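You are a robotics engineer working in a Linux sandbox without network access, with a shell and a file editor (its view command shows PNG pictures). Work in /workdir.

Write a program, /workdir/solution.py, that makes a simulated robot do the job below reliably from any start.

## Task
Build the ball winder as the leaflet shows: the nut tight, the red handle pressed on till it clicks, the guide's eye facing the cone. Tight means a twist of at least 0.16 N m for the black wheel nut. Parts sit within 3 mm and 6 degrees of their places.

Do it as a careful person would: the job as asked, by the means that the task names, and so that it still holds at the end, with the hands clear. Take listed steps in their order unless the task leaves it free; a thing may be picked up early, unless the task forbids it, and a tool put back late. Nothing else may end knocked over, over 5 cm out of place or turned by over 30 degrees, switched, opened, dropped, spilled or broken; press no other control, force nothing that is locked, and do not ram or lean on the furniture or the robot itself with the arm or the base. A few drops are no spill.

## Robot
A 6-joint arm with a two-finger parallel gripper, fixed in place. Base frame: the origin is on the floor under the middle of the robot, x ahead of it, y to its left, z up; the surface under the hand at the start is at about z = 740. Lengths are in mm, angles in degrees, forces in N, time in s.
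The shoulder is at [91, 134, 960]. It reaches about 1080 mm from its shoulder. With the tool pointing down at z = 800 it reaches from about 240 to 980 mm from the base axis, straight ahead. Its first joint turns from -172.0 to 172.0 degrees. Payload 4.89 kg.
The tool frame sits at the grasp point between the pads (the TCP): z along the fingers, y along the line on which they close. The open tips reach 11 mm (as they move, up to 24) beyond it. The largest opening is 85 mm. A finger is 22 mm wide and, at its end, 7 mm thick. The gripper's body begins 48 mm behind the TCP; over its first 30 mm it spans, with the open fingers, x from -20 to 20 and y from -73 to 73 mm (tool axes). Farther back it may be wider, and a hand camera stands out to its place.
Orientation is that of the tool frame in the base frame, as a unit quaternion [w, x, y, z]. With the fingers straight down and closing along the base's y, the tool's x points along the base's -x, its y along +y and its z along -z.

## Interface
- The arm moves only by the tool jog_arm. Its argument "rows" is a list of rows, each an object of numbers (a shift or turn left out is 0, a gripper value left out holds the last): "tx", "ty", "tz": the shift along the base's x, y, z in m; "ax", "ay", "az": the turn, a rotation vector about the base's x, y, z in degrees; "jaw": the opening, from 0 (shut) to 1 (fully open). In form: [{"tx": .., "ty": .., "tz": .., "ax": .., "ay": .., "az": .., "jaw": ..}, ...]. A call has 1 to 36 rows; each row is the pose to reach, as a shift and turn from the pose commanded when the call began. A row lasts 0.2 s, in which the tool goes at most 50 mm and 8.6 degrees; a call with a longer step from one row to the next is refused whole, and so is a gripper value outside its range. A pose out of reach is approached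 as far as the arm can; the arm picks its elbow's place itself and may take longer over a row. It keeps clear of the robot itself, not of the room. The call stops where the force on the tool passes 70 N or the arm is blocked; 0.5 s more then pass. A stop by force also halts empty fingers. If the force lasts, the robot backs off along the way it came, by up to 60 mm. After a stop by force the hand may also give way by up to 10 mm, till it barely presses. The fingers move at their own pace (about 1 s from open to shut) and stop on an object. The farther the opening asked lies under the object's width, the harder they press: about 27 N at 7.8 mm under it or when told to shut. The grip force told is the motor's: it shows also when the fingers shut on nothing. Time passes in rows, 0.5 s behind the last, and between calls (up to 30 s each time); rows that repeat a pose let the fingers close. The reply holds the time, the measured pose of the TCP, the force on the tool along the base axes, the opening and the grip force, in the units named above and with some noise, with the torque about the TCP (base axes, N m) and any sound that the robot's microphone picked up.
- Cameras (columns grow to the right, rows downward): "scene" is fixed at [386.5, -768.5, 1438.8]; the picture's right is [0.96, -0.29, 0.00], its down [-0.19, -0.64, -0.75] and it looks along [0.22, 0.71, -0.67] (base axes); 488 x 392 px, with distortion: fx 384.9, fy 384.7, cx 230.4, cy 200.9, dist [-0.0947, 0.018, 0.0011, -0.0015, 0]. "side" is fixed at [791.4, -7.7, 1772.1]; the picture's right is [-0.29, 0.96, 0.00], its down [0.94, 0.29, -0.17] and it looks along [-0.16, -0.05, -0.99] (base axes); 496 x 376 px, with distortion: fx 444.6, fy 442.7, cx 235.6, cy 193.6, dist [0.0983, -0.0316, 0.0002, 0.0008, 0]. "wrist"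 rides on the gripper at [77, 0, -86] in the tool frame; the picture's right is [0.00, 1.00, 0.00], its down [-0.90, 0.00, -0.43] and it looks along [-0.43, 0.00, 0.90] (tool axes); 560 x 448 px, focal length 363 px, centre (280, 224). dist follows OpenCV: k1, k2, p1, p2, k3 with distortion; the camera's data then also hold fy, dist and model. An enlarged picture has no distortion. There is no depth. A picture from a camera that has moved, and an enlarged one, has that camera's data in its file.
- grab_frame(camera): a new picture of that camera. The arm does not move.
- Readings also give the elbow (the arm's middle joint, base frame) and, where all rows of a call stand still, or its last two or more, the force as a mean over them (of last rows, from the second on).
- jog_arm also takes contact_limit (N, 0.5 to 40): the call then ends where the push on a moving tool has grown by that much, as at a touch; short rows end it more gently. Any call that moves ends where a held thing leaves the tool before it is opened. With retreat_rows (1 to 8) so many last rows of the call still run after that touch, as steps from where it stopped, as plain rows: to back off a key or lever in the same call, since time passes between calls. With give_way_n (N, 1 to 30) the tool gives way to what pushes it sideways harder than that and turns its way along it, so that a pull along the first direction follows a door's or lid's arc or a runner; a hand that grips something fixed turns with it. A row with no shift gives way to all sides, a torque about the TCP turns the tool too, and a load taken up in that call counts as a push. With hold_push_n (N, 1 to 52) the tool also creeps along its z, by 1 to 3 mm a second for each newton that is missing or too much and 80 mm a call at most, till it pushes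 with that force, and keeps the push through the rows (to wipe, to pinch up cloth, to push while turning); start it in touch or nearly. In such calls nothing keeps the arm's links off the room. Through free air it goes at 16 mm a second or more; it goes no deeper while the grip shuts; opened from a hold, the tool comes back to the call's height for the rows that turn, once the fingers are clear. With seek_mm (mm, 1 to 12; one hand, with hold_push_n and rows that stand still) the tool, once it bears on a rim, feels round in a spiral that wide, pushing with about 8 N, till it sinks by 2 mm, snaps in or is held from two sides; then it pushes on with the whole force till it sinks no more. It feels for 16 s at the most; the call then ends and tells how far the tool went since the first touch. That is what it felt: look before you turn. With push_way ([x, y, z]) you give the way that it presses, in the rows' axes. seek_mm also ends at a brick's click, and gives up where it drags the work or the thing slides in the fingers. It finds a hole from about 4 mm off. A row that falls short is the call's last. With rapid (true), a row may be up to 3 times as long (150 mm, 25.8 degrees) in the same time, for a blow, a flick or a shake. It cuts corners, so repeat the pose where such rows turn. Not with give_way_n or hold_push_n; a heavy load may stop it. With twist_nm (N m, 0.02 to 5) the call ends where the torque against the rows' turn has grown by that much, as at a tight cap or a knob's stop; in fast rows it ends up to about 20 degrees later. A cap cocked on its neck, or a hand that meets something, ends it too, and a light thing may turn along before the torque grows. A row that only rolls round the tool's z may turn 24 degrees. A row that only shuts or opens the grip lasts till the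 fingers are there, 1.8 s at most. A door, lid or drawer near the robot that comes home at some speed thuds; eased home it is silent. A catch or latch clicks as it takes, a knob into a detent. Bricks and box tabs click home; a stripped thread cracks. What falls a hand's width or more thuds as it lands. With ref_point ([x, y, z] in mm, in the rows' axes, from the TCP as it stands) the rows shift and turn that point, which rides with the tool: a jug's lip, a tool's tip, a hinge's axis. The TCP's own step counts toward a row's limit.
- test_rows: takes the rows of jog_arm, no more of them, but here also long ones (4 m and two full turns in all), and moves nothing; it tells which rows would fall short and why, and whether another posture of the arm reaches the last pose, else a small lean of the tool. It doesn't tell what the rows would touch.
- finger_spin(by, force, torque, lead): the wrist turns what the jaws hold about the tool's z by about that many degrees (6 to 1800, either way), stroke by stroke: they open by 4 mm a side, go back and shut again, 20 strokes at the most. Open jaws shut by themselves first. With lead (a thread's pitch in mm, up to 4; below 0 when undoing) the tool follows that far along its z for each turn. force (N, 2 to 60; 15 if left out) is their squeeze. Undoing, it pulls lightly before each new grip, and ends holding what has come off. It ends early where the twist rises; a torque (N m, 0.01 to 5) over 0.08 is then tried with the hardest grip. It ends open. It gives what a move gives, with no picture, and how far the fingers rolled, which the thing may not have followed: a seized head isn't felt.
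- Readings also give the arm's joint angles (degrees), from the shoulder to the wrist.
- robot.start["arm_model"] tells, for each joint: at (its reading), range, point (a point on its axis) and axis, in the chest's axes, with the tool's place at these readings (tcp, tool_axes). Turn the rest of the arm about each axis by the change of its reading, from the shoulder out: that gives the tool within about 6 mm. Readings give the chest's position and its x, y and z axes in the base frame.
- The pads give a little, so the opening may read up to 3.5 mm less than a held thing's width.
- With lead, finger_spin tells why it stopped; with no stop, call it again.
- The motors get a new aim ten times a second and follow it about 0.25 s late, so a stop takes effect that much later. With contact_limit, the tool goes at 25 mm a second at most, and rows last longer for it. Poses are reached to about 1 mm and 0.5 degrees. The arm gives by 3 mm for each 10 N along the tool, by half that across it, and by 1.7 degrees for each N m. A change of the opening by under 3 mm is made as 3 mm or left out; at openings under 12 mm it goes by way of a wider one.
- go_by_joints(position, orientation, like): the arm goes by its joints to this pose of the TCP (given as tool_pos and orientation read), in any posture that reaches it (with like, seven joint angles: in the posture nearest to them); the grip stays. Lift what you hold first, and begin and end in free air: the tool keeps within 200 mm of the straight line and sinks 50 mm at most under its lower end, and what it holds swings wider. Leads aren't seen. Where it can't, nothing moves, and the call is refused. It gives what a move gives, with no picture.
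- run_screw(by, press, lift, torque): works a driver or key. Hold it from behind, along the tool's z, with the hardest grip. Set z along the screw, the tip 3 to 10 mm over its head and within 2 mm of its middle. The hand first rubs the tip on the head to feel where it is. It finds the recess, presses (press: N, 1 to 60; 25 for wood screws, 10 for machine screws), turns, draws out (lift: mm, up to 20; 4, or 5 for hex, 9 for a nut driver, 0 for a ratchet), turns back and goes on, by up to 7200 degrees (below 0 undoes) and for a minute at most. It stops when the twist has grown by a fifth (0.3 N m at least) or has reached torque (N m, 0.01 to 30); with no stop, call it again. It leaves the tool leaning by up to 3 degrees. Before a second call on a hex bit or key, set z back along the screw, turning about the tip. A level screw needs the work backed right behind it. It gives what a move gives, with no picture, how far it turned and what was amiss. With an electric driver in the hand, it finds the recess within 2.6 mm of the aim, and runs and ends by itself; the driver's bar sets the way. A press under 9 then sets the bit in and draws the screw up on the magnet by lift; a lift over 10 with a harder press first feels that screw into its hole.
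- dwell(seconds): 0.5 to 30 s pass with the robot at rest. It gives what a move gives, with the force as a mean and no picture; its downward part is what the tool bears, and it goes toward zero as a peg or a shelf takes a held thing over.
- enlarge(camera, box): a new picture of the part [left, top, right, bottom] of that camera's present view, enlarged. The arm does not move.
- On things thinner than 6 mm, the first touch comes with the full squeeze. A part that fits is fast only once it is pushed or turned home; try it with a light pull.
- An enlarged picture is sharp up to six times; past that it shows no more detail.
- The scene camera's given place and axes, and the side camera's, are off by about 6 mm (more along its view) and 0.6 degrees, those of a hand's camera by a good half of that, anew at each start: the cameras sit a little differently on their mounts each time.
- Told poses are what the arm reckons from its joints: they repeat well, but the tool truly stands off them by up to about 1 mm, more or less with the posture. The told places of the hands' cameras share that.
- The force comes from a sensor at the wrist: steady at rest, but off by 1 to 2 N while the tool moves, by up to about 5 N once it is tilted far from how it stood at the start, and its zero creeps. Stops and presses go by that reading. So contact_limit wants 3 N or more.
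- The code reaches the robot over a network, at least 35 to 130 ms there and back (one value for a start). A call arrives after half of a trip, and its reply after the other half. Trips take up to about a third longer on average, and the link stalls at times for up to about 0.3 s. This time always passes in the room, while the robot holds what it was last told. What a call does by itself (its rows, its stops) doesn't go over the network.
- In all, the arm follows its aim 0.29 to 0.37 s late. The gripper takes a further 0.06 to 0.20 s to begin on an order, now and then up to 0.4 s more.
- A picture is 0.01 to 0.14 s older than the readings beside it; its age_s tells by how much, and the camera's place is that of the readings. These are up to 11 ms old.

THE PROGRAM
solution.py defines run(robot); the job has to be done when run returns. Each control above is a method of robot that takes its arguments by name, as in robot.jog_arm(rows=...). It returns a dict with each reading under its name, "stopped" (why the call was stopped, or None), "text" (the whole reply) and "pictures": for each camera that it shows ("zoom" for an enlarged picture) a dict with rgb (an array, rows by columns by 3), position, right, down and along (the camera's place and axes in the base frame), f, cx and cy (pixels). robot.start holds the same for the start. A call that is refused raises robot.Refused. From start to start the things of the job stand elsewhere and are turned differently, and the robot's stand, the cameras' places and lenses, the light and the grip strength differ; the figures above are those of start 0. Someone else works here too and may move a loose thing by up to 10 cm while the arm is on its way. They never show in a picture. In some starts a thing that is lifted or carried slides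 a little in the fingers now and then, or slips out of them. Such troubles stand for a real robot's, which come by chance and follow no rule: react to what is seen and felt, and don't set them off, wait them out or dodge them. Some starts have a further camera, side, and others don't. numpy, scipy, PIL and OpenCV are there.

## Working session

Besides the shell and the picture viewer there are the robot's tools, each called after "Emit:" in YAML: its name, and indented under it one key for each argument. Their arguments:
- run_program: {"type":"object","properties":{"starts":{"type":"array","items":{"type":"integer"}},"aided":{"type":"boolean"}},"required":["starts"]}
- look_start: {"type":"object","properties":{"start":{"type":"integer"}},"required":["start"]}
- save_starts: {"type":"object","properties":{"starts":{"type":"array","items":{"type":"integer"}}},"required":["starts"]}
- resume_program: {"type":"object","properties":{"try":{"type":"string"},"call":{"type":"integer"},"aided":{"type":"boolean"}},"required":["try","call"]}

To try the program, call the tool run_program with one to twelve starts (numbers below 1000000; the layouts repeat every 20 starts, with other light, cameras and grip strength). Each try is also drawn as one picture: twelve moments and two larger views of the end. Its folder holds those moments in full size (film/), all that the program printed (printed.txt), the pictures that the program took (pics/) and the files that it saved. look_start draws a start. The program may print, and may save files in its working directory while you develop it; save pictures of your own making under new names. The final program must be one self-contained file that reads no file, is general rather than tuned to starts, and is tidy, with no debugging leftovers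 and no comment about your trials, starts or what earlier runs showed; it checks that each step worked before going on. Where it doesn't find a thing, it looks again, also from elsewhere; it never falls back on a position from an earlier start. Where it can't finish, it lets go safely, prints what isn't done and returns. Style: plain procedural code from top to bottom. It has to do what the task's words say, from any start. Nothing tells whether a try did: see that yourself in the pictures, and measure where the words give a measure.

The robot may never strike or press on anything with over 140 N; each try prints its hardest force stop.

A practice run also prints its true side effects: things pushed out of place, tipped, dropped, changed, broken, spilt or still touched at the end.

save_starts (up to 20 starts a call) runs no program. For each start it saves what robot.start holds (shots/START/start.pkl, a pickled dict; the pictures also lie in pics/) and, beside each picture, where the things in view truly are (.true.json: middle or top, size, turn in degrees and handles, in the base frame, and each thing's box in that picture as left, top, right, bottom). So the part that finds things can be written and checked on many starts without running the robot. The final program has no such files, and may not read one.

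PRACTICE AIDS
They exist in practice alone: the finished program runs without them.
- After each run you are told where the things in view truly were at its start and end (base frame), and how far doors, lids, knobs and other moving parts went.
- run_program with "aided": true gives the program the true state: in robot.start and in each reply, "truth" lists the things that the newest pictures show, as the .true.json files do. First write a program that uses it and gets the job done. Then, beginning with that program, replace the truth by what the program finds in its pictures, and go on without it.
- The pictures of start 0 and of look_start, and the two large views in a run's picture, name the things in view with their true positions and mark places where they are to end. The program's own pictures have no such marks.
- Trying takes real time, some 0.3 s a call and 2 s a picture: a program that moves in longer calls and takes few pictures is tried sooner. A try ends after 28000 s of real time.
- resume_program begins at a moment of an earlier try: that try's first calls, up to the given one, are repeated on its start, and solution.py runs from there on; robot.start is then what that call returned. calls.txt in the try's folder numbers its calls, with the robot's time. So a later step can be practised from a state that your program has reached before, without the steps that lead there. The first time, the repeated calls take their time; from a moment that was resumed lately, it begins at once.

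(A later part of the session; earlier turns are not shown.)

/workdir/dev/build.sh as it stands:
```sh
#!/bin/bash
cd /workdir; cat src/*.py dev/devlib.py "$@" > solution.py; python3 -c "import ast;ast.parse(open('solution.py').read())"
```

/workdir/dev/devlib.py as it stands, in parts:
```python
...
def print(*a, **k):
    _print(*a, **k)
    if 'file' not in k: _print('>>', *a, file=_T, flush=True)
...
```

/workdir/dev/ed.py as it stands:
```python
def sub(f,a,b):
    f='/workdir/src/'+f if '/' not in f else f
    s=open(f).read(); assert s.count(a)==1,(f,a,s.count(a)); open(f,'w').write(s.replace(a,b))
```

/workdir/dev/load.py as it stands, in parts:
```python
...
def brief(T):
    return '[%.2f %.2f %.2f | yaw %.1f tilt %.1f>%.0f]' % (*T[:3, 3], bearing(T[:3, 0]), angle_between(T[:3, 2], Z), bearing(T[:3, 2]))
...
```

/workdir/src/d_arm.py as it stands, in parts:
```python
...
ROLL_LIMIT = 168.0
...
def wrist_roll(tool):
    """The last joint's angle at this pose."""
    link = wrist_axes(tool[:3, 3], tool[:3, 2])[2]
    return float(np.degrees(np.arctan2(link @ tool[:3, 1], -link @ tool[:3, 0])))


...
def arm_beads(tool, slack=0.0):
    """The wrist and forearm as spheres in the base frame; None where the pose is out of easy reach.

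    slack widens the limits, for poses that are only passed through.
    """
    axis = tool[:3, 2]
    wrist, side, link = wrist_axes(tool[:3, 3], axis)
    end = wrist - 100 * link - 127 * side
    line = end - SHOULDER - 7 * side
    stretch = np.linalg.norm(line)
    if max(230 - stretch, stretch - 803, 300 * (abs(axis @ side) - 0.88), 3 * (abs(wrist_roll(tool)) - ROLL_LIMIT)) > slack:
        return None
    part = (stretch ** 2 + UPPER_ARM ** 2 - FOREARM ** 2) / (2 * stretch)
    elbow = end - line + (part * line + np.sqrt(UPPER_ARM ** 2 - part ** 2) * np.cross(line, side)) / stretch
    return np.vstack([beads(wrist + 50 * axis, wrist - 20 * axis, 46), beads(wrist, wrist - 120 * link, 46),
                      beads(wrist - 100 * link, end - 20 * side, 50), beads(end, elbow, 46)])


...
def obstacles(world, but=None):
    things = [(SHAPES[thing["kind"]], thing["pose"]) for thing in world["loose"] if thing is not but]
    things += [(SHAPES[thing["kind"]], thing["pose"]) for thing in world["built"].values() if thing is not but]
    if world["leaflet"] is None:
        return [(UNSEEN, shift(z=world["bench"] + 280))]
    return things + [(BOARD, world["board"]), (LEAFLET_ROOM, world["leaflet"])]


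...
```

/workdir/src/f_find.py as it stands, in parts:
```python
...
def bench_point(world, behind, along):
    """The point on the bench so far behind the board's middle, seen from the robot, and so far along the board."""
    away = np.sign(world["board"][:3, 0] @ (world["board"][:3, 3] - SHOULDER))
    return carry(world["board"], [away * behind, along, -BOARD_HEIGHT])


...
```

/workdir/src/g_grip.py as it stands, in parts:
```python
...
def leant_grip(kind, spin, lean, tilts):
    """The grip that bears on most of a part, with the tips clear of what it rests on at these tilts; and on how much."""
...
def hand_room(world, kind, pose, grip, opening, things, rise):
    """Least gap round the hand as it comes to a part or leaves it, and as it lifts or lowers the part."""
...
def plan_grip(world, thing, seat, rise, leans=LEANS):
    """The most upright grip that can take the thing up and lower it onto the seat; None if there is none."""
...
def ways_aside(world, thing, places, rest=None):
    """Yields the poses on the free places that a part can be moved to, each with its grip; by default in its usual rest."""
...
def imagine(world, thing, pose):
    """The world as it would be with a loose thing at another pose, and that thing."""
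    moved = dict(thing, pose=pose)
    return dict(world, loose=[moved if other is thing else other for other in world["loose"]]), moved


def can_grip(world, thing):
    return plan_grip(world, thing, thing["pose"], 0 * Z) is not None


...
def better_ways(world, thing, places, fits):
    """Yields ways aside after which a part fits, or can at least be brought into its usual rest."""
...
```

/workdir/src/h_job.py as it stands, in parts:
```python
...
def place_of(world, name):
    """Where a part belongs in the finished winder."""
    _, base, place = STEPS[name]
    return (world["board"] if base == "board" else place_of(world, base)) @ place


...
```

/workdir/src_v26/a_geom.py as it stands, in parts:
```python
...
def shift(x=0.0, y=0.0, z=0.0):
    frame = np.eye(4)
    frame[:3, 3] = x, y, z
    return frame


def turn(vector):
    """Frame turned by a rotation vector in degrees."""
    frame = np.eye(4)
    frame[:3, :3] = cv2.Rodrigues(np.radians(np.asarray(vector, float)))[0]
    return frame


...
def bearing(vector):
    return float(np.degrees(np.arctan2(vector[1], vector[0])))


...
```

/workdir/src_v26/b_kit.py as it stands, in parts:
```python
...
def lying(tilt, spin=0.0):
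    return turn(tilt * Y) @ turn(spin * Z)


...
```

```bash
cd /workdir && cat src/e_see.py; 
```

```text
# ---------------------------------------------------------------- looking


def make_view(world, picture, on_hand):
    rgb, f = picture["rgb"], picture["f"]
    middle = np.array([picture["cx"], picture["cy"]]) - 0.5
    if "dist" in picture:
        lens = np.array([[f, 0, middle[0]], [0, picture.get("fy", f), middle[1]], [0, 0, 1]])
        plain = np.array([[f, 0, middle[0]], [0, f, middle[1]], [0, 0, 1]])
        rgb = cv2.undistort(rgb, lens, np.asarray(picture["dist"], float), None, plain)
    told = shift(*picture["position"])
    told[:3, :3] = Rotation.from_matrix(np.column_stack([picture[k] for k in ("right", "down", "along")])).as_matrix()
    view = {"rgb": rgb, "f": f, "middle": middle, "size": np.array(rgb.shape[1::-1]), "told": told, "eye": told,
            "lab": cv2.cvtColor(rgb.astype(np.float32) / 255, cv2.COLOR_RGB2Lab) * np.float32([1, 1.5, 1.5]),
            "slopes": {}, "covers": []}
    if on_hand:
        view["eye"] = told @ world["mount"]
        view["covers"] = [(finger_shape(world["width"]), inverse(CAMERA @ world["mount"]), world["blur"])]
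        # The camera's told places are the frame of work; the arm's readings are brought into line with them.
        tool = told @ inverse(CAMERA)
        world["looks"] += 1
        change = (tool - world["tool"])[:3, 3] * max(1 / world["looks"], 0.15)
        world.update(tool=tool, aim=shift(*change) @ world["aim"], offset=world["offset"] + change)
    return view


def picture(world, camera="wrist"):
    return make_view(world, world["robot"].grab_frame(camera=camera)["pictures"][camera], camera == "wrist")


def close_up(world, points, margin):
    """An enlarged picture from the hand that holds these points (base frame) and a margin (mm) round them."""
    lens = world["lens"]
    ahead = carry(inverse(world["tool"] @ CAMERA @ world["mount"]), points)
    place = pixels(lens, ahead)
    half = np.ptp(place, axis=0) / 2 + margin * lens["f"] / max(ahead[:, 2].min(), 50.0)
    half = max((half / lens["size"]).max(), 0.1) * lens["size"]
    if half[0] > 0.42 * lens["size"][0]:
        return picture(world)
    centre = np.clip((place.min(0) + place.max(0)) / 2, half, lens["size"] - half)
    box = [float(value) for value in (*(centre - half), *(centre + half))]
    return make_view(world, world["robot"].enlarge(camera="wrist", box=box)["pictures"]["zoom"], True)


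def look_from(world, point, distance, slants=(25.5, 12, 0, 38, 50), headings=None):
    """Bring the hand's camera to where it looks at the point, slanted by the first angle that can be reached."""
    things, choices = obstacles(world), []
    for rank, slant in enumerate(slants):
        for heading in np.arange(0, 360, 15.0) if headings is None else headings:
            tool = turn(heading * Z) @ turn((25.5 - slant) * Y) @ DOWN
            tool[:3, 3] = point - carry(tool @ CAMERA, distance * Z)
            effort = 400 * rank + abs(wrist_roll(tool) - wrist_roll(world["aim"]))
            choices.append((effort + 0.3 * abs(wrist_roll(tool)), tool))
    for _, tool in sorted(choices, key=lambda choice: choice[0]):
        if min(clearance(world, tool, world["width"], things)) > 25:
            travel(world, tool)
            return True
    return False


def on_level(view, place, height):
    """The point at this height that a pixel shows."""
    ray = np.append((np.asarray(place) - view["middle"]) / view["f"], 1.0) @ view["eye"][:3, :3].T
    return view["eye"][:3, 3] + ray * (height - view["eye"][2, 3]) / min(ray[2], -1e-3)


def silhouette(view, thing, pose, corner=(0, 0), size=None):
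    """Mask of a thing at a pose in the camera's frame."""
    width, height = view["size"] if size is None else size
    mask = np.zeros((height, width), np.uint8)
    ahead = carry(pose, thing["points"])
    flat = np.clip(pixels(view, ahead) - corner, -8000, 8000)
    for span in thing["solids"]:
        if (ahead[span, 2] > 1).any():
            cv2.fillConvexPoly(mask, cv2.convexHull((flat[span] * 8).astype(np.int32)), 1, shift=3)
    return mask


def grown(mask, radius):
    side = 2 * int(np.ceil(radius)) + 1
    return cv2.dilate(mask.astype(np.uint8), cv2.getStructuringElement(cv2.MORPH_ELLIPSE, (side, side)))


def colour_maps(view):
    """For each colour of the kit, how likely each pixel has it."""
    if "colours" not in view:
        logs = np.log(cv2.GaussianBlur(view["rgb"].astype(np.float32), (0, 0), 0.7) + 4)
        tones = np.dstack([logs[..., 0] - logs[..., 1], logs[..., 2] - logs[..., 1], logs[..., 1]])
        green = (tones[..., 0] < 0.03) & (tones[..., 1] < -0.1) & (tones[..., 2] > 3.6)
        bench = np.median(tones[green], axis=0) if green.sum() > 200 else np.float32([-0.06, -0.3, 4.9])
        odds = {name: sum(np.exp(-0.5 * np.minimum((((tones - bench - mean) / spread) ** 2).sum(2), 60))
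                          for mean, spread in modes) for name, modes in COLOURS.items()}
        odds["glare"] = np.clip((view["rgb"][..., :2].min(2) - 225.0) / 20, 0, 1) * np.clip(3 * (tones[..., 2] - bench[2]) - 0.6, 0, 1)
        total = sum(odds.values()) + 1e-4
        view["colours"] = {name: (value / total).astype(np.float32) for name, value in odds.items()}
    return view["colours"]


def bench_area(view):
    """Mask of the bench top, with all that stands on it."""
    green = cv2.morphologyEx((colour_maps(view)["bench"] > 0.5).astype(np.uint8), cv2.MORPH_OPEN, np.ones((5, 5)))
    count, labels, stats, _ = cv2.connectedComponentsWithStats(green)
    area = np.zeros_like(green)
    if count > 1:
        large = np.isin(labels, 1 + np.flatnonzero(stats[1:, 4] > 0.1 * stats[1:, 4].max()))
        cv2.fillConvexPoly(area, cv2.convexHull(cv2.findNonZero(large.astype(np.uint8))), 1)
    return area


def blobs(view, mask, height, least_area):
    """Middles (base frame, at this height) of the mask's patches of at least that many square mm, largest first."""
    mask = cv2.morphologyEx(mask.astype(np.uint8), cv2.MORPH_OPEN, np.ones((3, 3)))
    count, _, stats, centres = cv2.connectedComponentsWithStats(mask)
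    found = []
    for k in 1 + np.argsort(-stats[1:count, 4]):
        point = on_level(view, centres[k], height)
        if stats[k, 4] * (carry(inverse(view["eye"]), point)[2] / view["f"]) ** 2 > least_area:
            found.append(point)
    return found


def match(view, thing, pose, likely, known, reach):
    """Shift a thing on its level, by up to reach mm, to where it best covers the likely pixels; pose and score."""
    seen = inverse(view["eye"]) @ pose
    centre = carry(seen, thing["middle"])
    if centre[2] < 60:
        return pose, 0.0
    scale = view["f"] / centre[2]
    band, reach = max(2.0, 4 * scale), int(reach * scale) + 2
    flat = pixels(view, carry(seen, thing["points"]))
    corner = np.floor(flat.min(0) - band - 1).astype(int)
    size = np.minimum(np.ceil(flat.max(0) + band + 1).astype(int) - corner, 900)
    inside = silhouette(view, thing, seen, corner, size)
    around = grown(inside, band) - inside
    window = np.float32([[1, 0, reach - corner[0]], [0, 1, reach - corner[1]]])
    likely, known = (cv2.warpAffine(np.float32(image), window, tuple(int(n) for n in size + 2 * reach))
                     for image in (likely * known, known))
    means = []
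    for mask in (np.float32(inside), np.float32(around)):
        weight = cv2.matchTemplate(known, mask, cv2.TM_CCORR)
        means.append(cv2.matchTemplate(likely, mask, cv2.TM_CCORR) / np.maximum(weight, 0.7 * mask.sum() + 1))
    _, score, _, best = cv2.minMaxLoc(means[0] - means[1])
    middle = carry(pose, thing["middle"])
    return shift(*on_level(view, pixels(view, centre) + best - reach, middle[2]) - middle) @ pose, score


def resting(thing, attitude, point, level):
    """Pose of a thing with this attitude, its middle over the point, lying on the level."""
    middle = carry(attitude, thing["middle"])
    return shift(point[0] - middle[0], point[1] - middle[1], level - carry(attitude, thing["points"])[:, 2].min()) @ attitude


def best_match(view, thing, attitudes, point, level, likely, known, reach):
    pose, _ = max((match(view, thing, resting(thing, attitude, point, level), likely, known, reach)
                   for attitude in attitudes), key=lambda result: result[1])
    return match(view, thing, pose, likely, known, 6)


def unhidden(view, things=()):
    """Mask of the pixels that neither the fingers nor the given things take up."""
    covers = [(thing, pose) for thing, pose, _ in view["covers"]]
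    covers += [(thing, inverse(view["eye"]) @ pose) for thing, pose in things]
    mask = np.zeros(view["size"][::-1], np.uint8)
    for k, (thing, pose) in enumerate(covers):
        mask |= grown(silhouette(view, thing, pose), 14 if k < len(view["covers"]) else 2)
    return 1 - mask


def spot_board(world, view):
    """Rough pose of the board in a picture, or None; which end is which stays open."""
    likely, known = colour_maps(view)["teak"] + colour_maps(view)["walnut"], unhidden(view)
    attitudes = [turn(heading * Z) for heading in range(0, 180, 6)]
    results = [best_match(view, BOARD, attitudes, point, world["bench"] + rise, likely, known, 60)
               for point in blobs(view, (likely > 0.5) * bench_area(view) * known, world["bench"] + 15, 6000)[:4]
               for rise in (-14, 0, 14)]
    pose, score = max(results, key=lambda result: result[1], default=(None, 0.0))
    return pose if score > 0.5 else None


def spot_leaflet(world, view):
    """Pose of the leaflet, which stands facing the board, or None.  Goes by its lower edge and its sides."""
    slope = np.array([132, 0, 265]) / 296.0
    edge = [(y * Y, slope) for y in np.linspace(-200, 200, 21)]
    edge += [(210 * side * Y + up * slope, -side * Y) for side in (1, -1) for up in np.linspace(10, 130, 7)]
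    probes = np.array([[point + sign * gap * inward for point, inward in edge for gap in (4, 12, 30)] for sign in (1, -1)])
    probes[1, :, 2] = np.maximum(probes[1, :, 2], 0)
    known = np.pad(unhidden(view, [(BOARD, world["board"])])[1:-1, 1:-1], 1)
    green = colour_maps(view)["bench"]
    draws = np.random.default_rng(0).uniform(-1, 1, (2500, 3))
    draws[0] = 0
    best, most = None, 0.45
    for side in (0, 180):
        pose = shift(z=world["bench"] - world["board"][2, 3]) @ world["board"] @ turn(side * Z) @ shift(200)
        for spread in ((140, 200, 15), (30, 40, 6), (8, 10, 2)):
            poses = np.array([pose @ shift(x, y) @ turn(a * Z) for x, y, a in draws * spread])
            seen = inverse(view["eye"]) @ poses
            inner, outer = (pixels(view, np.einsum("hij,nj->hni", seen[:, :3, :3], points) + seen[:, None, :3, 3])
                            for points in probes)
            scores = (sample((1 - green) * known, inner) * sample(green * known, outer)).mean(1)
            pose = poses[scores.argmax()]
        if scores.max() > most:
            best, most = pose, scores.max()
    return best
```

```bash
cd /workdir && cat src/f_find.py; cat dev/devlib.py dev/drops.py
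```

```text
# ---------------------------------------------------------------- finding the things


def find_board(world):
    """Find the board and the leaflet from above; the fixed cameras tell where to look first."""
    points = [np.array([650 * np.cos(a), 650 * np.sin(a), world["bench"]]) for a in np.radians([0, 40, 80, -40, -80])]
    for camera in ("side", "scene"):
        if camera in world["robot"].start["pictures"]:
            pose = spot_board(world, picture(world, camera))
            if pose is not None:
                points = [pose[:3, 3], pose[:3, 3] + 70 * pose[:3, 0], pose[:3, 3] - 70 * pose[:3, 0]] + points
    for point in points:
        if not look_from(world, point, 520, (12, 0, 25.5)):
            continue
        view = picture(world)
        pose = spot_board(world, view)
        if pose is None:
            continue
        zoom = close_up(world, carry(pose, BOARD["points"]), 15)
        pose = refine(BOARD, zoom, pose, (4, 4, 6, 0, 0, 1.5))[0]
        pose, quality = max((refine(FITTINGS, zoom, pose @ turn(end * Z), (1, 1, 0, 0, 0, 0.3)) for end in (0, 180)),
                            key=lambda result: result[1])
        if quality > 0.45:
            error = pose[2, 3] - world["bench"] - BOARD_HEIGHT
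            world.update(board=shift(z=-error) @ pose, mount=world["mount"] @ shift(z=error))
            world["leaflet"] = spot_leaflet(world, view)
            if world["leaflet"] is not None:
                world["sights"].append(view)
                return
    raise Trouble("the board with its leaflet is not to be seen")


def measure_board(world, distance, headings):
    """Look at the board from several sides; fit its place and the camera's seat on the hand to all such pictures."""
    board, views = world["board"], world["sights"]
    for heading in np.array(headings) + bearing(board[:3, 3] - SHOULDER):
        if any(look_from(world, carry(board, -10 * Y), distance + more, [25.5], heading + np.array([0, 15, -15]))
               for more in (0, 40, 80)):
            views.append(picture(world))

    def placing(x, view):
        return inverse(view["told"] @ nudge(x[:6])) @ board @ shift(*x[6:8]) @ turn(x[8] * Z)

    x, quality = fine_fit(BOARD, views, placing, np.array([5, 5, 8, 0.5, 0.5, 0.5, 5, 5, 1]), lambda view: view["covers"],
                          np.append(world["mount"][:3, 3], np.zeros(6)), (8, 6, 5, 4, 3, 2, 1.5, 1, 0.7, 0.5, 0.5))
    trace("calibration", x, quality, len(views))
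    if len(views) < 3 or quality < 0.5:
        raise Trouble("the board can't be measured")
    world.update(board=board @ shift(*x[6:8]) @ turn(x[8] * Z), mount=nudge(x[:6]), blur=world["blur"] * 0.45)


def in_the_way(world, but=None):
    """Shapes and poses of the known things that may hide another."""
    things = [thing for thing in world["loose"] + list(world["built"].values()) if thing is not but]
    return [(SHAPES[thing["kind"]], thing["pose"]) for thing in things] + [(LEAFLET, world["leaflet"])]


def missing(world):
    kinds = [kind for kind, _, _ in STEPS.values()] + ["offcut"]
    for thing in world["loose"] + list(world["built"].values()) + ([world["held"]] if world["held"] else []):
        kinds.remove(thing["kind"])
    return kinds


def level_at(world, point):
    """Height of what a thing would lie on at this point."""
    x, y, _ = carry(inverse(world["board"]), point)
    if "wheel" in world["built"] and np.hypot(x, y - WHEEL_PIN) < 70:
        return world["built"]["wheel"]["pose"][2, 3] + 13
    return world["board"][2, 3] if abs(x) < 60 and abs(y) < 140 else world["bench"]


def likeness(view, kind, piece="colours"):
    """How likely each pixel has the colours of a part, or of its fitting."""
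    return sum(colour_maps(view)[colour] for colour in PARTS[kind].get(piece, PARTS[kind]["colours"]))


def open_to(world, view, kind):
    """Mask of the pixels where a part of this kind would show by its colour; on the wheel, the guide doesn't."""
    return unhidden(view, in_the_way(world, None if kind == "guide" else world["built"].get("wheel")))


def attitudes(kind, rest, step):
    if PARTS[kind]["round"] and abs(rest[2, 2]) > 0.99:
        return [rest]
    return [turn(heading * Z) @ rest for heading in range(0, 360, step)]


def turn_wheel(view, pose, others):
    """The wheel's pose, turned so that its crank pin lies on the picture's edges."""
    covers, scores = covers_in(view, others), []
    for angle in range(0, 360, 2):
        seen = inverse(view["eye"]) @ pose @ turn(angle * Z)
        points, normal = outline(CRANK_PIN, seen, view, covers)
        blur = float(np.clip(round(0.6 * view["f"] / seen[2, 3]), 1, 6))
        power = contrast(view, pixels(view, carry(seen, points)), normal, blur) if len(points) > 12 else np.zeros(1)
        scores.append((power / (power + 20.0)).mean())
    return refine(CRANK_PIN, view, pose @ turn(2 * np.argmax(scores) * Z), (0.2, 0.2, 0, 0, 0, 1.5), pose, others)


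def examine(world, kind, point):
    """Pose of a part that lies in its usual rest near this point, from a close picture, and how well it fits."""
    thing, level, others = SHAPES[kind], level_at(world, point), in_the_way(world)
    reach = thing["radius"] + 8
    view = close_up(world, point + block(-reach, reach, -reach, reach, 0, 0), 0)
    likely, known = likeness(view, kind), unhidden(view, others)
    rough = [best_match(view, thing, [attitude], point, level, likely, known, 25)
             for attitude in attitudes(kind, PARTS[kind]["rests"][0], 360 if kind == "wheel" else 20)]
    least = max(0.25, 0.8 * max(score for _, score in rough))
    pose, quality = max((refine(thing, view, pose, (2, 2, 0, 0, 0, 0 if len(rough) == 1 else 7), others=others)
                         for pose, score in rough if score > least), key=lambda result: result[1], default=(None, 0.0))
    if kind == "wheel" and pose is not None:
        pose, sure = turn_wheel(view, pose, others)
        quality = min(quality, sure)
    return pose, quality


def skin_of(kind):
    """Points spread evenly over a part's surface, from its middle; their normals; and which lie on its fitting."""
    thing = SHAPES[kind]
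    cloud = np.random.default_rng(0).uniform(thing["points"].min(0), thing["points"].max(0), (20000, 3))
    depth = [distances(thing, cloud + 0.1 * step) for step in (0, X, Y, Z)]
    chosen = np.flatnonzero((depth[0] < 0) & (depth[0] > -1))[:240]
    normals = (np.array(depth[1:]) - depth[0]).T[chosen] / 0.1
    on_fitting = (distances({"faces": thing["faces"][-1:]}, cloud[chosen]) < 0) & ("fitting" in PARTS[kind])
    return cloud[chosen] - normals * depth[0][chosen, None] - thing["middle"], normals, on_fitting


def climb(world, kind, views, point):
    """Poses near the point at which the part best covers its colours in all views, the best first."""
    radius, rng, count = SHAPES[kind]["radius"], np.random.default_rng(0), 80
    skin, normals, on_fitting = skin_of(kind)
    maps = [np.float32(np.dstack([2 * likeness(view, kind) - 1, 6 * likeness(view, kind, "fitting") - 1])
                       * open_to(world, view, kind)[..., None]) for view in views]

    def merit(turns, middles, blur):
        points = skin @ turns.swapaxes(-1, -2) + middles[..., None, :]
        x, y, z = np.moveaxis(carry(inverse(world["board"]), points), -1, 0)
        total = -8.0 * (z < -BOARD_HEIGHT * ((np.abs(x) > 58) | (np.abs(y) > 138)) - 2)
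        for view, image in zip(views, maps):
            back, sight = inverse(view["eye"]), view["eye"][:3, 3] - point
            soft = cv2.GaussianBlur(image, (0, 0), blur * view["f"] / carry(back, point)[2])
            values = sample(soft, pixels(view, carry(back, points)))
            facing = np.abs(sight / np.linalg.norm(sight) @ turns @ normals.T)
            total += facing * np.where(on_fitting, values[..., 1], values[..., 0])
        return total.mean(-1)

    turns = Rotation.random(4000, rng).as_matrix()
    middles = point + rng.uniform((-35, -35, -20), (35, 35, 60), (4000, 3))
    order = np.argsort(-merit(turns, middles, radius / 6))[:count]
    turns, middles = turns[order], middles[order]
    for step in np.geomspace(radius / 4, 0.3, 30):
        draws = rng.normal(0, step, (12, count, 6))
        draws[0] = 0
        spins = Rotation.from_rotvec(draws[..., 3:].reshape(-1, 3) * 1.5 / radius).as_matrix()
        turns, middles = spins.reshape(12, count, 3, 3) @ turns, middles + 0.6 * draws[..., :3]
        scores = merit(turns, middles, 0.4 + step / 3)
        turns, middles = turns[scores.argmax(0), range(count)], middles[scores.argmax(0), range(count)]
    poses = np.tile(np.eye(4), (count, 1, 1))
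    poses[:, :3, :3], poses[:, :3, 3] = turns, middles - turns @ SHAPES[kind]["middle"]
    return [poses[k] for k in np.argsort(-scores.max(0)) if scores[:, k].max() > 0.07 * len(views)]


def fit_freely(world, kind, views, point):
    """Pose of a part that may lie any way near the point, from several views, and how well it fits."""
    thing, others = SHAPES[kind], in_the_way(world) + [(BOARD, world["board"])]
    starts = []
    for pose in climb(world, kind, views, point):
        axes = (2,) if PARTS[kind]["round"] or kind == "wheel" else (0, 2)
        if all(max(angle_between(pose[:3, k], other[:3, k]) for k in axes) > 12 for other in starts):
            starts.append(pose)
    best = (None, 0.0)
    for start in starts[:14]:
        def moved(x):
            return start @ shift(*thing["middle"]) @ nudge(x) @ shift(*-thing["middle"])

        x, quality = fine_fit(thing, views, lambda x, view: inverse(view["eye"]) @ moved(x), np.array([4, 4, 4, 10, 10, 10]),
                              lambda view: covers_in(view, others), reaches=(3, 2, 1.5, 1, 0.7, 0.5, 0.5))
        afloat = min(point[2] - level_at(world, point) for point in carry(moved(x), thing["points"]))
        trace("free", start, moved(x), quality, afloat)
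        pose = shift(z=-afloat * (-3 < afloat < 0)) @ moved(x)
        best = max(best, (pose, quality - 0.04 * np.clip(abs(afloat) - 1, 0, 3)), key=lambda result: result[1])
    pose, quality = best
    if kind == "bush" and quality and pose[2, 2] < 0:
        pose = pose @ shift(z=2 * thing["middle"][2]) @ turn(180 * X)
    if kind == "wheel" and quality:
        pose = turn_wheel(views[-1], pose, others)[0]
    return pose, quality


def locate(world, kind, point):
    """Look at a part from several sides, and add it to the known things, however it lies."""
    reach, views = SHAPES[kind]["radius"] + 22, []
    for heading in bearing(point - SHOULDER) + np.array([-120, -40, 40, 120]):
        if look_from(world, point, 190 + reach, (25.5, 38, 12), heading + np.array([0, 15, -15])):
            views.append(close_up(world, point + block(-reach, reach, -reach, reach, -10, 30), 0))
    pose, quality = fit_freely(world, kind, views, point) if len(views) > 1 else (None, 0.0)
    trace("located", kind, len(views), point, pose, quality)
    if quality > 0.5:
        world["loose"].append({"kind": kind, "pose": pose})
    else:
        world["dismissed"].append((kind, point))


def is_dismissed(world, kind, point):
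    return any(other == kind and np.linalg.norm((place - point)[:2]) < 20 for other, place in world["dismissed"])


def take_stock(world):
    """Take a picture; forget the parts that are gone from their places and add those that are newly seen."""
    view, unclear = picture(world), []
    for thing in list(world["loose"]):
        known = unhidden(view, in_the_way(world, thing))
        inside = silhouette(view, SHAPES[thing["kind"]], inverse(view["eye"]) @ thing["pose"])
        if in_frame(view, thing) and (inside * known).sum() > 0.85 * inside.sum():
            core = cv2.erode(inside, np.ones((3, 3))) * known > 0
            if (colour_maps(view)["bench"][core] > 0.6).mean() > 0.3:
                forget(world, thing)
    for kind in sorted(missing(world), key=lambda kind: -SHAPES[kind]["radius"]):
        thing, likely = SHAPES[kind], likeness(view, kind)
        known = open_to(world, view, kind)
        rests = PARTS[kind]["rests"][:None if world["ready"] else 1]
        found = []
        for point in blobs(view, (likely > 0.5) * known * bench_area(view), world["bench"] + thing["middle"][2], 100)[:8]:
            found.append(best_match(view, thing, [a for rest in rests for a in attitudes(kind, rest, 30)], point,
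                                    level_at(world, point), likely, known, 0.6 * thing["radius"] + 8))
        for pose, score in sorted(found, key=lambda result: -result[1])[:3]:
            point = carry(pose, thing["middle"])
            if score > 0.3 and in_frame(view, {"kind": kind, "pose": pose}) and not is_dismissed(world, kind, point):
                pose, quality = examine(world, kind, point)
                trace("examined", kind, round(score, 2), round(quality, 2), pose)
                # One picture doesn't do for a stray nut, which may lie upside down, or for a part missed twice.
                plain = quality > 0.8 and kind != "nut" and world["misses"][kind] < 2
                if plain or quality > 0.55 and not world["ready"]:
                    world["loose"].append({"kind": kind, "pose": pose})
                    break
                unclear.append((score, kind, point))
    for _, kind, point in sorted(unclear, key=lambda entry: -entry[0]):
        if world["ready"] and kind != "offcut" and kind in missing(world) and not is_dismissed(world, kind, point):
            locate(world, kind, point)
    return view


def in_frame(view, thing):
    """Whether a part lies inside the picture and clear of the fingers."""
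    ahead = carry(inverse(view["eye"]) @ thing["pose"], SHAPES[thing["kind"]]["points"])
    place = pixels(view, ahead)
    seen = ((place > 0) & (place < view["size"])).all(1)
    for cover in view["covers"]:
        seen &= ~hidden(ahead, *cover)
    return bool((ahead[:, 2] > 60).all() and seen.mean() > 0.9)


def is_loose(world, thing):
    return any(other is thing for other in world["loose"])


def forget(world, thing):
    world["loose"] = [other for other in world["loose"] if other is not thing]


def bench_point(world, behind, along):
    """The point on the bench so far behind the board's middle, seen from the robot, and so far along the board."""
    away = np.sign(world["board"][:3, 0] @ (world["board"][:3, 3] - SHOULDER))
    return carry(world["board"], [away * behind, along, -BOARD_HEIGHT])


def survey(world, first):
    """Look at this point from above, then over the bench from one place after the other, till all parts are known."""
    places = [(0, 0), (0, -300), (0, 300), (-220, -300), (-220, 300), (150, -330), (150, 330), (-250, 0), (80, 0),
              (-100, -560), (-100, 560)]
    points = [first] + sorted((bench_point(world, x, y) for x, y in places), key=lambda p: np.linalg.norm(p - first))
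    set_jaw(world, OPEN)
    for slants, distance in (((0, 12, 25.5), 520), ((25.5, 12, 38), 400)):
        for count, point in enumerate(points):
            if look_from(world, point, distance, slants):
                take_stock(world)
                if not missing(world) or missing(world) == ["offcut"] and (count > 6 or slants[0] or world["ready"]):
                    return


def eye_is_across(view, pose, quality, others):
    """Whether the guide fits the picture better when it is turned by a quarter."""
    return refine(SHAPES["guide"], view, pose @ turn(90 * Z), (1, 1, 0.3, 0, 0, 1), others=others)[1] > max(quality, 0.6) + 0.05


def look_again(world, thing):
    """Refit a loose thing from where the hand is; tells whether it is still there."""
    kind, others = thing["kind"], in_the_way(world, thing) + [(FITTINGS, world["board"])]
    view = close_up(world, carry(thing["pose"], SHAPES[kind]["points"]), 7)
    turning = 0 if kind == "wheel" or PARTS[kind]["round"] and abs(thing["pose"][2, 2]) > 0.98 else 3
    pose, quality = refine(SHAPES[kind], view, thing["pose"], (2.5, 2.5, 0, 0, 0, turning), others=others)
    if kind == "wheel":
        pose = refine(CRANK_PIN, view, pose, (0.1, 0.1, 0, 0, 0, 1.5), pose, others)[0]
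    trace("look again", kind, (pose - thing["pose"])[:3, 3], pose, quality)
    if kind == "guide" and eye_is_across(view, pose, quality, others):
        thing["pose"] = pose @ turn(90 * Z)
        raise Trouble("the guide's eye faces another way than it seemed to")
    if quality > 0.55:
        thing["pose"] = pose
    world["misses"][kind] = 0 if quality > 0.55 else world["misses"][kind] + 1
    return quality > 0.55


import pickle, time, os
np.set_printoptions(precision=2, suppress=True, linewidth=200)
_LOG = []
_T = open('trace.txt', 'w')
_print = print
def print(*a, **k):
    _print(*a, **k)
    if 'file' not in k: _print('>>', *a, file=_T, flush=True)
_mv = make_view
def make_view(world, picture, on_hand):
    v = _mv(world, picture, on_hand)
    import inspect
    tag = '/'.join(f.function for f in inspect.stack()[1:4] if f.function not in ('picture', 'close_up', '<module>'))
    v['n'] = len(_LOG)
    _LOG.append(dict(picture, tag=tag, on_hand=on_hand, world=pickle.loads(pickle.dumps({k: w for k, w in world.items() if k not in ('robot', 'reply', 'lens', 'sights')})), t=world['reply']['t']))
    return v
def dump():
    pickle.dump(_LOG, open('shots.pkl', 'wb'))
def brief(T):
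    return '[%.2f %.2f %.2f | yaw %.1f tilt %.1f>%.0f]' % (*T[:3, 3], bearing(T[:3, 0]), angle_between(T[:3, 2], Z), bearing(T[:3, 2]))

def trace(*a):
    print('   ', *[brief(x) if isinstance(x, np.ndarray) and x.shape == (4, 4) else (round(float(x), 2) if isinstance(x, (float, np.floating)) else x) for x in a], '#%d' % (len(_LOG) - 1), file=_T, flush=True)

def said(r):
    t = ' | '.join(l for l in r['text'].split('\n') if l.split(':')[0] not in ('t','tool_pos','orientation','joint angles','elbow','chest position','chest axes','gripper_force','moment','width',"joints allow a turn about the tool's z of"))
    return t.split('; the commanded')[0].replace('the force on the tool changed by as much as was asked', 'touch').replace('stopped in ', '').replace('ft_force', 'F')
_run = run
def run(robot):
    try:
        _run(robot)
    finally:
        dump()
# practice only: open the fingers once at a random point of each carry
import inspect
_follow = follow
_dropped = []
_rng = None
DROP_P = 0.4
def follow(world, poses, **options):
    global _rng
    if _rng is None: _rng = np.random.default_rng(int(world['robot'].start['pictures']['wrist']['rgb'].sum()))
    st = [f.function for f in inspect.stack()[1:3]]
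    if st == ['travel', 'lower_onto'] and len(world['done']) not in _dropped:
        _dropped.append(len(world['done']))
        if _rng.random() < DROP_P:
            k = int(_rng.integers(max(3, len(poses) // 3), len(poses)))
            _follow(world, poses[:k])
            held = world['held']
            trace('FORCED', held['kind'], inverse(world['board']) @ world['tool'] @ held['grip'])
            rows = [dict(row(world['aim'], p), jaw=(PARTS[held['kind']]['width'] + 12) / 85) for p in (poses[k:k + 4] + [poses[-1]] * 0)]
            world['held'] = None
            note(world, world['robot'].jog_arm(rows=rows))
            world['lost'] = np.append(world['tool'][:2, 3], world['bench'])
            raise Trouble('forced drop of ' + held['kind'])
    return _follow(world, poses, **options)
```

```bash
cd /workdir && cat dev/ed.py dev/load.py dev/t_plan.py; ls cases | head -50; ls
```

```text
def sub(f,a,b):
    f='/workdir/src/'+f if '/' not in f else f
    s=open(f).read(); assert s.count(a)==1,(f,a,s.count(a)); open(f,'w').write(s.replace(a,b))
import glob,pickle,json,sys,time
for f in sorted(glob.glob('/workdir/src/*.py')): exec(compile(open(f).read(),f,'exec'))
from PIL import Image
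np.set_printoptions(precision=2,suppress=True,linewidth=200)
class Fake:
    def __init__(s,start): s.start=start
def brief(T):
    return '[%.2f %.2f %.2f | yaw %.1f tilt %.1f>%.0f]' % (*T[:3, 3], bearing(T[:3, 0]), angle_between(T[:3, 2], Z), bearing(T[:3, 2]))
def mont(ims,cols=4,w=500,name='m'):
    h=w*4//5; ims=[cv2.resize(i,(w,h),interpolation=cv2.INTER_AREA) for i in ims]
    while len(ims)%cols: ims.append(np.zeros((h,w,3),np.uint8))
    Image.fromarray(np.vstack([np.hstack(ims[i:i+cols]) for i in range(0,len(ims),cols)])).save(f'/workdir/pics/{name}.png')
def draw(im,view,thing,pose,col=(0,255,255),others=()):
    P=inverse(view['eye'])@pose
    pts,n=outline(thing,P,view,view['covers']+[(o,inverse(view['eye'])@a,.6) for o,a in others])
    for q in pixels(view,carry(P,pts))[::2]: cv2.circle(im,tuple((q*16).astype(int).tolist()),9,col,-1,cv2.LINE_AA,4)
def truths(s):
    seen={}
    for f in glob.glob(f'/workdir/shots/{s%20}/pics/*.true.json'):
        for t in json.load(open(f))['things']: seen[(t['name'],tuple(t['centre']))]=t
    return list(seen.values())
def label(im,t): cv2.putText(im,str(t),(5,20),0,.65,(255,255,0),2); return im
def trace(*a):
    print('   ', *[brief(x) if isinstance(x, np.ndarray) and x.shape == (4, 4) else (round(float(x), 2) if isinstance(x, (float, np.floating)) else x) for x in a])
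def shots(run):
    L=pickle.load(open(glob.glob(f'/workdir/runs/{run:03d}_*/shots.pkl')[0],'rb')); return L
def view_of(p):
    w=dict(p['world']); w['lens']={'f':363.,'middle':np.array([280.,224.]),'size':np.array([560,448])}
    return make_view(w,p,p['on_hand']),w
def big(v,k=1.7):
    im=cv2.resize(v['rgb'],None,fx=k,fy=k,interpolation=cv2.INTER_CUBIC)
    return im,dict(v,f=v['f']*k,middle=(v['middle']+.5)*k-.5,size=v['size']*k)
def view_of(p):
    w=dict(p['world']); w['lens']={'f':363.,'middle':np.array([280.,224.]),'size':np.array([560,448])}; w.setdefault('looks',5); w.setdefault('offset',np.zeros(3))
    return make_view(w,p,p['on_hand']),w
def log(name): return pickle.load(open(f'/workdir/runs/{name}/shots.pkl','rb'))
exec(open('/workdir/dev/load.py').read())
for run in sys.argv[2:]:
    kind=sys.argv[1]
    tag,w=pickle.load(open(f'/workdir/cases/w_{run}.pkl','rb'))[-1]
    print(run,tag,brief(w['board']))
    th=[t for t in w['loose'] if t['kind']==kind][0]; print(th['pose'])
    seat=place_of(w,kind)
    print('can grip',can_grip(w,th),'direct',plan_grip(w,th,seat,40*Z) is not None)
    for lean in LEANS:
        r=[]
        for spin in range(0,360,90):
            g,b=leant_grip(kind,spin%180,lean,(round(tilt_of(th['pose'])),0))
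            G=turn(spin*Z)@g; T=th['pose']@G
            if abs(T[2,1])<0.34 and T[2,2]<0: r.append((spin,round(float(b),1),np.round(clearance(w,T,33,obstacles(w)),1).tolist(),round(float(hand_room(w,kind,th['pose'],G,33,obstacles(w,th),40*Z)),1),
                 [round(float(hand_room(w,kind,seat,turn(k*Z)@G,27,obstacles(w,th),40*Z)),1) for k in (0,180)]))
        print(lean,r)
019_start0.pkl
019_start1.pkl
019_start2.pkl
019_start3.pkl
019_start6.pkl
019_start7.pkl
021_start0.pkl
021_start6.pkl
024_start13.pkl
024_start14.pkl
024_start17.pkl
024_start5.pkl
w41.pkl
w_018_start19.pkl
w_018_start4.pkl
w_018_start5.pkl
w_019_start0.pkl
w_019_start2.pkl
w_024_start14.pkl
w_024_start16.pkl
w_024_start17.pkl
w_027_start14.pkl
w_027_start17.pkl
w_028_start46.pkl
cases
dev
pics
runs
shots
solution.py
src
src_v13
src_v16
src_v19
src_v24
src_v26
start0
```

```bash
cd /workdir && cp -r src src_v28 && python3 - <<'E'
exec(open('dev/ed.py').read())
sub('d_arm.py','''    stretch = np.linalg.norm(line)
    if max(230 - stretch, stretch - 803, 300 * (abs(axis @ side) - 0.88), 3 * (abs(wrist_roll(tool)) - ROLL_LIMIT)) > slack:
        return None
''','''    stretch = np.linalg.norm(line)
    least_on_way_up = np.linalg.norm([line[0], line[1], max(line[2], 0)])
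    excess = 230 - least_on_way_up, stretch - 803, 300 * (abs(axis @ side) - 0.88), 3 * (abs(wrist_roll(tool)) - ROLL_LIMIT)
    if max(excess) > slack:
        return None
''')
E
cat > dev/x9.py <<'E'
exec(open('/workdir/dev/load.py').read())
tag,w=pickle.load(open('/workdir/cases/w_028_start46.pkl','rb'))[-5]
th=[t for t in w['loose'] if t['kind']=='nut'][0]
print(brief(th['pose']), can_grip(w,th), can_grip(dict(w,loose=[th]),th))
p=plan_grip(w,th,th['pose'],0*Z); print(p and (p['lean'],brief(th['pose']@p['grip'])))
places=[(bench_point(w,-200,y),90) for y in (0,120,-120)]
seat=place_of(w,'nut')
fits=functools.partial(plan_grip,seat=seat,rise=38*Z,leans=(0,))
for pose,plan in better_ways(w,th,places,fits):
    print(brief(pose),plan['lean'],brief(th['pose']@plan['grip']));break
E
python3 dev/x9.py
```

```text
[347.95 -402.84 754.41 | yaw 116.1 tilt 179.5>50] True True
(-135, '[351.66 -410.67 767.00 | yaw 116.6 tilt 134.8>116]')
```

```bash
cd /workdir && cat >> dev/x9.py <<'E'
print([brief(shift(*p)) for p,_ in places], brief(w['board']), [(t['kind'],brief(t['pose'])) for t in w['loose']])
for pose,plan in ways_aside(w,th,places,lying(90)):
    after,moved=imagine(w,th,pose)
    print('90:',brief(pose),plan['lean'],[ (brief(l),pl['lean'],bool(fits(*imagine(after,moved,l)))) for l,pl in list(ways_aside(after,moved,places[:2]))[:2]])
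for lean in (135,-135):
  g,b=leant_grip('nut',0,lean,(180,90)); print(lean,b)
  for spin in range(0,360,15):
    G=turn(spin*Z)@g; T=th['pose']@G
    print(lean,spin,round(bearing(T[:3,2])),arm_beads(T) is not None,round(wrist_roll(T)),round(hand_room(w,'nut',th['pose'],G,43,obstacles(w,th),40*Z),1),end=' ; ')
  print()
E
python3 dev/x9.py; grep -n "" runs/028_start46/trace.txt | sed -n '30,75p' | cut -c1-200
```

```text
[347.95 -402.84 754.41 | yaw 116.1 tilt 179.5>50] True True
(-135, '[351.66 -410.67 767.00 | yaw 116.6 tilt 134.8>116]')
['[483.91 -65.55 740.29 | yaw 0.0 tilt 0.0>0]', '[483.99 54.45 740.29 | yaw 0.0 tilt 0.0>0]', '[483.82 -185.55 740.29 | yaw 0.0 tilt 0.0>0]'] [683.91 -65.70 758.29 | yaw -0.0 tilt 0.0>-102] [('cone', '[727.56 163.93 740.29 | yaw 0.0 tilt 0.0>28]'), ('handle', '[678.64 -276.84 751.32 | yaw 13.5 tilt 88.0>13]'), ('guide', '[474.68 -82.92 740.29 | yaw 117.8 tilt 0.0>-48]'), ('offcut', '[644.15 -455.31 740.29 | yaw -0.0 tilt 0.0>-10]'), ('spindle', '[906.62 252.78 740.29 | yaw -25.2 tilt 0.0>-2]'), ('nut', '[347.95 -402.84 754.41 | yaw 116.1 tilt 179.5>50]')]
90: [490.93 55.34 754.39 | yaw -172.7 tilt 90.0>-173] 135 []
90: [483.10 61.39 754.39 | yaw -82.7 tilt 90.0>-83] -135 []
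90: [490.23 -188.36 754.39 | yaw 156.4 tilt 90.0>156] 135 []
90: [481.01 -191.97 754.39 | yaw 66.4 tilt 90.0>66] 135 []
135 2.20967386310153
135 0 -63 False -7 -1.0 ; 135 15 -78 True 10 -100.0 ; 135 30 -94 True 28 7.4 ; 135 45 -109 True 47 7.4 ; 135 60 -124 True 68 7.4 ; 135 75 -139 True 90 7.4 ; 135 90 -154 True 110 7.4 ; 135 105 -169 True 126 7.4 ; 135 120 176 True 140 7.4 ; 135 135 161 True 151 7.4 ; 135 150 146 True 160 7.4 ; 135 165 131 False 168 -1.0 ; 135 180 116 False 176 -1.0 ; 135 195 101 False -176 -1.0 ; 135 210 86 False -168 -1.0 ; 135 225 71 True -160 7.4 ; 135 240 56 True -150 7.4 ; 135 255 41 True -140 7.4 ; 135 270 26 True -127 7.4 ; 135 285 11 True -111 7.4 ; 135 300 -3 True -91 7.4 ; 135 315 -18 True -69 -100.0 ; 135 330 -33 False -46 -1.0 ; 135 345 -48 False -26 -1.0 ; 
-135 2.20967386310153
-135 0 116 True -4 7.4 ; -135 15 101 True 4 7.4 ; -135 30 86 True 12 7.4 ; -135 45 71 True 20 7.4 ; -135 60 56 True 30 7.4 ; -135 75 41 True 40 7.4 ; -135 90 26 True 53 7.4 ; -135 105 11 True 69 7.4 ; -135 120 -3 True 89 7.4 ; -135 135 -18 True 111 -100.0 ; -135 150 -33 False 134 -1.0 ; -135 165 -48 False 154 -1.0 ; -135 180 -63 False 173 -1.0 ; -135 195 -78 False -170 -1.0 ; -135 210 -94 True -152 7.4 ; -135 225 -109 True -133 7.4 ; -135 240 -124 True -112 7.4 ; -135 255 -139 True -90 7.4 ; -135 270 -154 True -70 7.4 ; -135 285 -169 True -54 7.4 ; -135 300 176 True -40 7.4 ; -135 315 161 True -29 7.4 ; -135 330 146 True -20 7.4 ; -135 345 131 True -12 7.4 ; 
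30:    misfit wheel's bush -1.45 0.0 [-0.06 0.42 -1.45 | yaw 0.0 tilt 0.0>108] 1.0 #35
31:    PLAN wheel 49 0 0 [784.64 -401.10 778.77 | yaw -166.2 tilt 180.0>158] #36
32:    look again wheel [-0.22 -0.53 -0.  ] [784.43 -401.63 740.29 | yaw -1.4 tilt 0.0>-50] 0.96 #37
33:    gripped wheel 34.0 36.9 [0.02 0.15 38.21 | yaw -165.0 tilt 179.9>-173] #37
34:    in hand still [-0.03  0.18 -0.07] [0.04 0.04 0.04] 0.93 34.0 #38
35:    in hand slid [-0.03  0.18 -0.08] [0.04 0.04 0.05] 0.93 34.0 #38
36:    in hand tipped [-0.04  0.2  -0.08] [0.02 0.04 0.08] 0.92 34.0 #38
37:    down [0.10 0.62 0.08 | yaw 0.2 tilt 0.2>99] F: [-0.2, -0.8, 0.5] | row 24: touch #38
38:    misfit wheel -0.18 0.16 [0.30 0.43 -0.18 | yaw 0.2 tilt 0.0>8] 0.96 #39
39:    PLAN nut 43 -30 0 [446.08 -420.50 767.79 | yaw 120.0 tilt 180.0>-174] #40
40:    look again nut [ 0.15 -0.97  0.  ] [446.23 -421.47 740.29 | yaw -0.0 tilt 0.0>105] 0.91 #41
41:    gripped nut 27.9 36.9 [-0.51 -0.29 27.26 | yaw 150.3 tilt 179.8>150] #41
42:    FORCED nut [-112.46 -197.69 87.10 | yaw -14.1 tilt 0.5>-64] #41
43:>> Trouble: forced drop of nut.
44:    F: [0.0, -0.4, 0.1] | heard: thud #41
45:    examined nut 0.59 0.64 [348.74 -400.64 740.29 | yaw 0.0 tilt 0.0>-134] #43
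46:    free [349.25 -399.62 741.17 | yaw -72.7 tilt 26.1>-112] [348.61 -400.32 739.98 | yaw -71.9 tilt 22.1>-113] 0.47 -2.93 #47
47:    free [350.51 -400.99 740.87 | yaw -114.5 tilt 25.1>-149] [349.53 -401.08 739.69 | yaw -110.7 tilt 21.2>-142] 0.46 -3.11 #47
48:    free [347.25 -401.45 739.82 | yaw -175.9 tilt 14.3>-74] [348.15 -402.11 737.59 | yaw 179.0 tilt 6.0>-104] 0.55 -3.42 #47
49:    free [350.94 -403.83 740.87 | yaw -158.8 tilt 24.5>163] [350.48 -402.65 739.20 | yaw -160.2 tilt 21.7>-176] 0.45 -3.68 #47
50:    free [345.48 -401.73 740.41 | yaw -146.2 tilt 19.7>-31] [347.07 -402.75 737.61 | yaw -148.4 tilt 7.7>-1] 0.53 -3.61 #47
51:    free [344.08 -402.52 756.10 | yaw 9.6 tilt 156.0>2] [342.73 -402.94 752.58 | yaw 8.4 tilt 141.8>0] 0.53 -6.74 #47
52:    free [344.67 -400.73 756.27 | yaw -27.7 tilt 154.6>-29] [343.64 -400.80 752.61 | yaw -29.9 tilt 145.0>-23] 0.47 -6.6 #47
53:    free [345.23 -404.90 740.71 | yaw -103.4 tilt 20.9>24] [347.37 -403.48 737.61 | yaw -101.5 tilt 8.1>50] 0.53 -3.66 #47
54:    free [346.16 -404.04 754.95 | yaw 63.0 tilt 166.2>34] [347.94 -402.84 753.62 | yaw 58.0 tilt 179.4>50] 0.77 -0.81 #47
55:    free [345.83 -406.15 756.10 | yaw 77.6 tilt 156.7>67] [345.39 -406.58 755.13 | yaw 78.6 tilt 151.9>61] 0.46 -3.63 #47
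56:    free [348.13 -404.51 754.18 | yaw 115.6 tilt 169.8>117] [347.95 -402.84 753.62 | yaw 116.1 tilt 179.5>50] 0.77 -0.79 #47
57:    free [347.41 -401.39 754.33 | yaw 94.5 tilt 167.4>-80] [347.94 -402.83 753.63 | yaw 93.6 tilt 179.5>46] 0.77 -0.79 #47
58:    free [348.72 -399.63 755.84 | yaw -63.3 tilt 157.6>-109] [347.95 -402.81 753.63 | yaw -68.0 tilt 179.6>40] 0.77 -0.76 #47
59:    free [350.90 -403.42 755.68 | yaw 165.5 tilt 159.4>177] [347.96 -402.82 753.62 | yaw 165.6 tilt 179.5>54] 0.77 -0.77 #47
60:    located nut 4 [ 352.26 -397.39  754.39] [347.95 -402.84 754.41 | yaw 116.1 tilt 179.5>50] 0.77 #47
61:    PLAN nut 43 -165 135 [345.44 -390.55 767.11 | yaw 100.7 tilt 135.3>-78] #48
62:>> Trouble: there is no clear way for the hand.
63:    F: [-0.8, -0.5, -0.5] | mean force: [-0.78, -0.54, -0.51] #48
64:    PLAN nut 43 -165 135 [345.44 -390.55 767.11 | yaw 100.7 tilt 135.3>-78] #50
65:>> Trouble: there is no clear way for the hand.
66:    F: [-0.5, -0.7, 0.0] | mean force: [-0.41, -0.75, -0.18] #50
67:    PLAN nut 43 -165 135 [345.44 -390.55 767.11 | yaw 100.7 tilt 135.3>-78] #52
68:>> Trouble: there is no clear way for the hand.
69:    F: [-0.2, -0.5, 0.0] | mean force: [0.04, -0.69, 0.18] #52
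70:    PLAN nut 43 -165 135 [345.44 -390.55 767.11 | yaw 100.7 tilt 135.3>-78] #54
71:>> Trouble: there is no clear way for the hand.
72:    F: [0.8, -0.5, 0.1] | mean force: [0.8, -0.59, -0.14] #54
73:>> Not done: nut, spindle, cone, handle, guide.
```

```bash
cd /workdir && sed -i 's/for y in (0,120,-120)\]/for y in (200,-230,80)]/' dev/x9.py && python3 dev/x9.py | cut -c1-300 | head -12; dev/build.sh dev/drops.py
```

```text
[347.95 -402.84 754.41 | yaw 116.1 tilt 179.5>50] True True
(-135, '[351.66 -410.67 767.00 | yaw 116.6 tilt 134.8>116]')
[486.16 127.77 754.39 | yaw 107.6 tilt 90.0>108] 135 [348.72 -390.34 767.13 | yaw 85.8 tilt 135.4>-94]
['[484.05 134.45 740.29 | yaw 0.0 tilt 0.0>0]', '[483.74 -295.55 740.29 | yaw 0.0 tilt 0.0>0]', '[483.96 14.45 740.29 | yaw 0.0 tilt 0.0>0]'] [683.91 -65.70 758.29 | yaw -0.0 tilt 0.0>-102] [('cone', '[727.56 163.93 740.29 | yaw 0.0 tilt 0.0>28]'), ('handle', '[678.64 -276.84 751.32 | yaw 13.5 tilt 
90: [490.72 136.56 754.39 | yaw -162.4 tilt 90.0>-162] 135 []
90: [486.16 127.77 754.39 | yaw 107.6 tilt 90.0>108] 135 [('[484.05 134.45 740.29 | yaw -162.4 tilt 0.0>0]', -45, True), ('[484.05 134.45 740.29 | yaw 107.6 tilt 0.0>0]', -45, True)]
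90: [481.93 141.12 754.39 | yaw -72.4 tilt 90.0>-72] -135 [('[484.05 134.45 740.29 | yaw -162.4 tilt 0.0>0]', -45, True), ('[484.05 134.45 740.29 | yaw 107.6 tilt 0.0>0]', -45, True)]
90: [489.48 -299.56 754.39 | yaw 145.1 tilt 90.0>145] 135 [('[484.05 134.45 740.29 | yaw -162.4 tilt 0.0>0]', 60, True), ('[484.05 134.45 740.29 | yaw 107.6 tilt 0.0>0]', 60, True)]
90: [479.74 -301.29 754.39 | yaw 55.1 tilt 90.0>55] 135 [('[484.05 134.45 740.29 | yaw -162.4 tilt 0.0>0]', -45, True), ('[484.05 134.45 740.29 | yaw 107.6 tilt 0.0>0]', -45, True)]
90: [487.75 -289.81 754.39 | yaw -124.9 tilt 90.0>-125] -135 [('[484.05 134.45 740.29 | yaw -162.4 tilt 0.0>0]', -45, True), ('[484.05 134.45 740.29 | yaw 107.6 tilt 0.0>0]', -45, True)]
90: [490.96 14.69 754.39 | yaw -178.0 tilt 90.0>-178] 135 []
90: [483.72 21.44 754.39 | yaw -88.0 tilt 90.0>-88] -135 []
```

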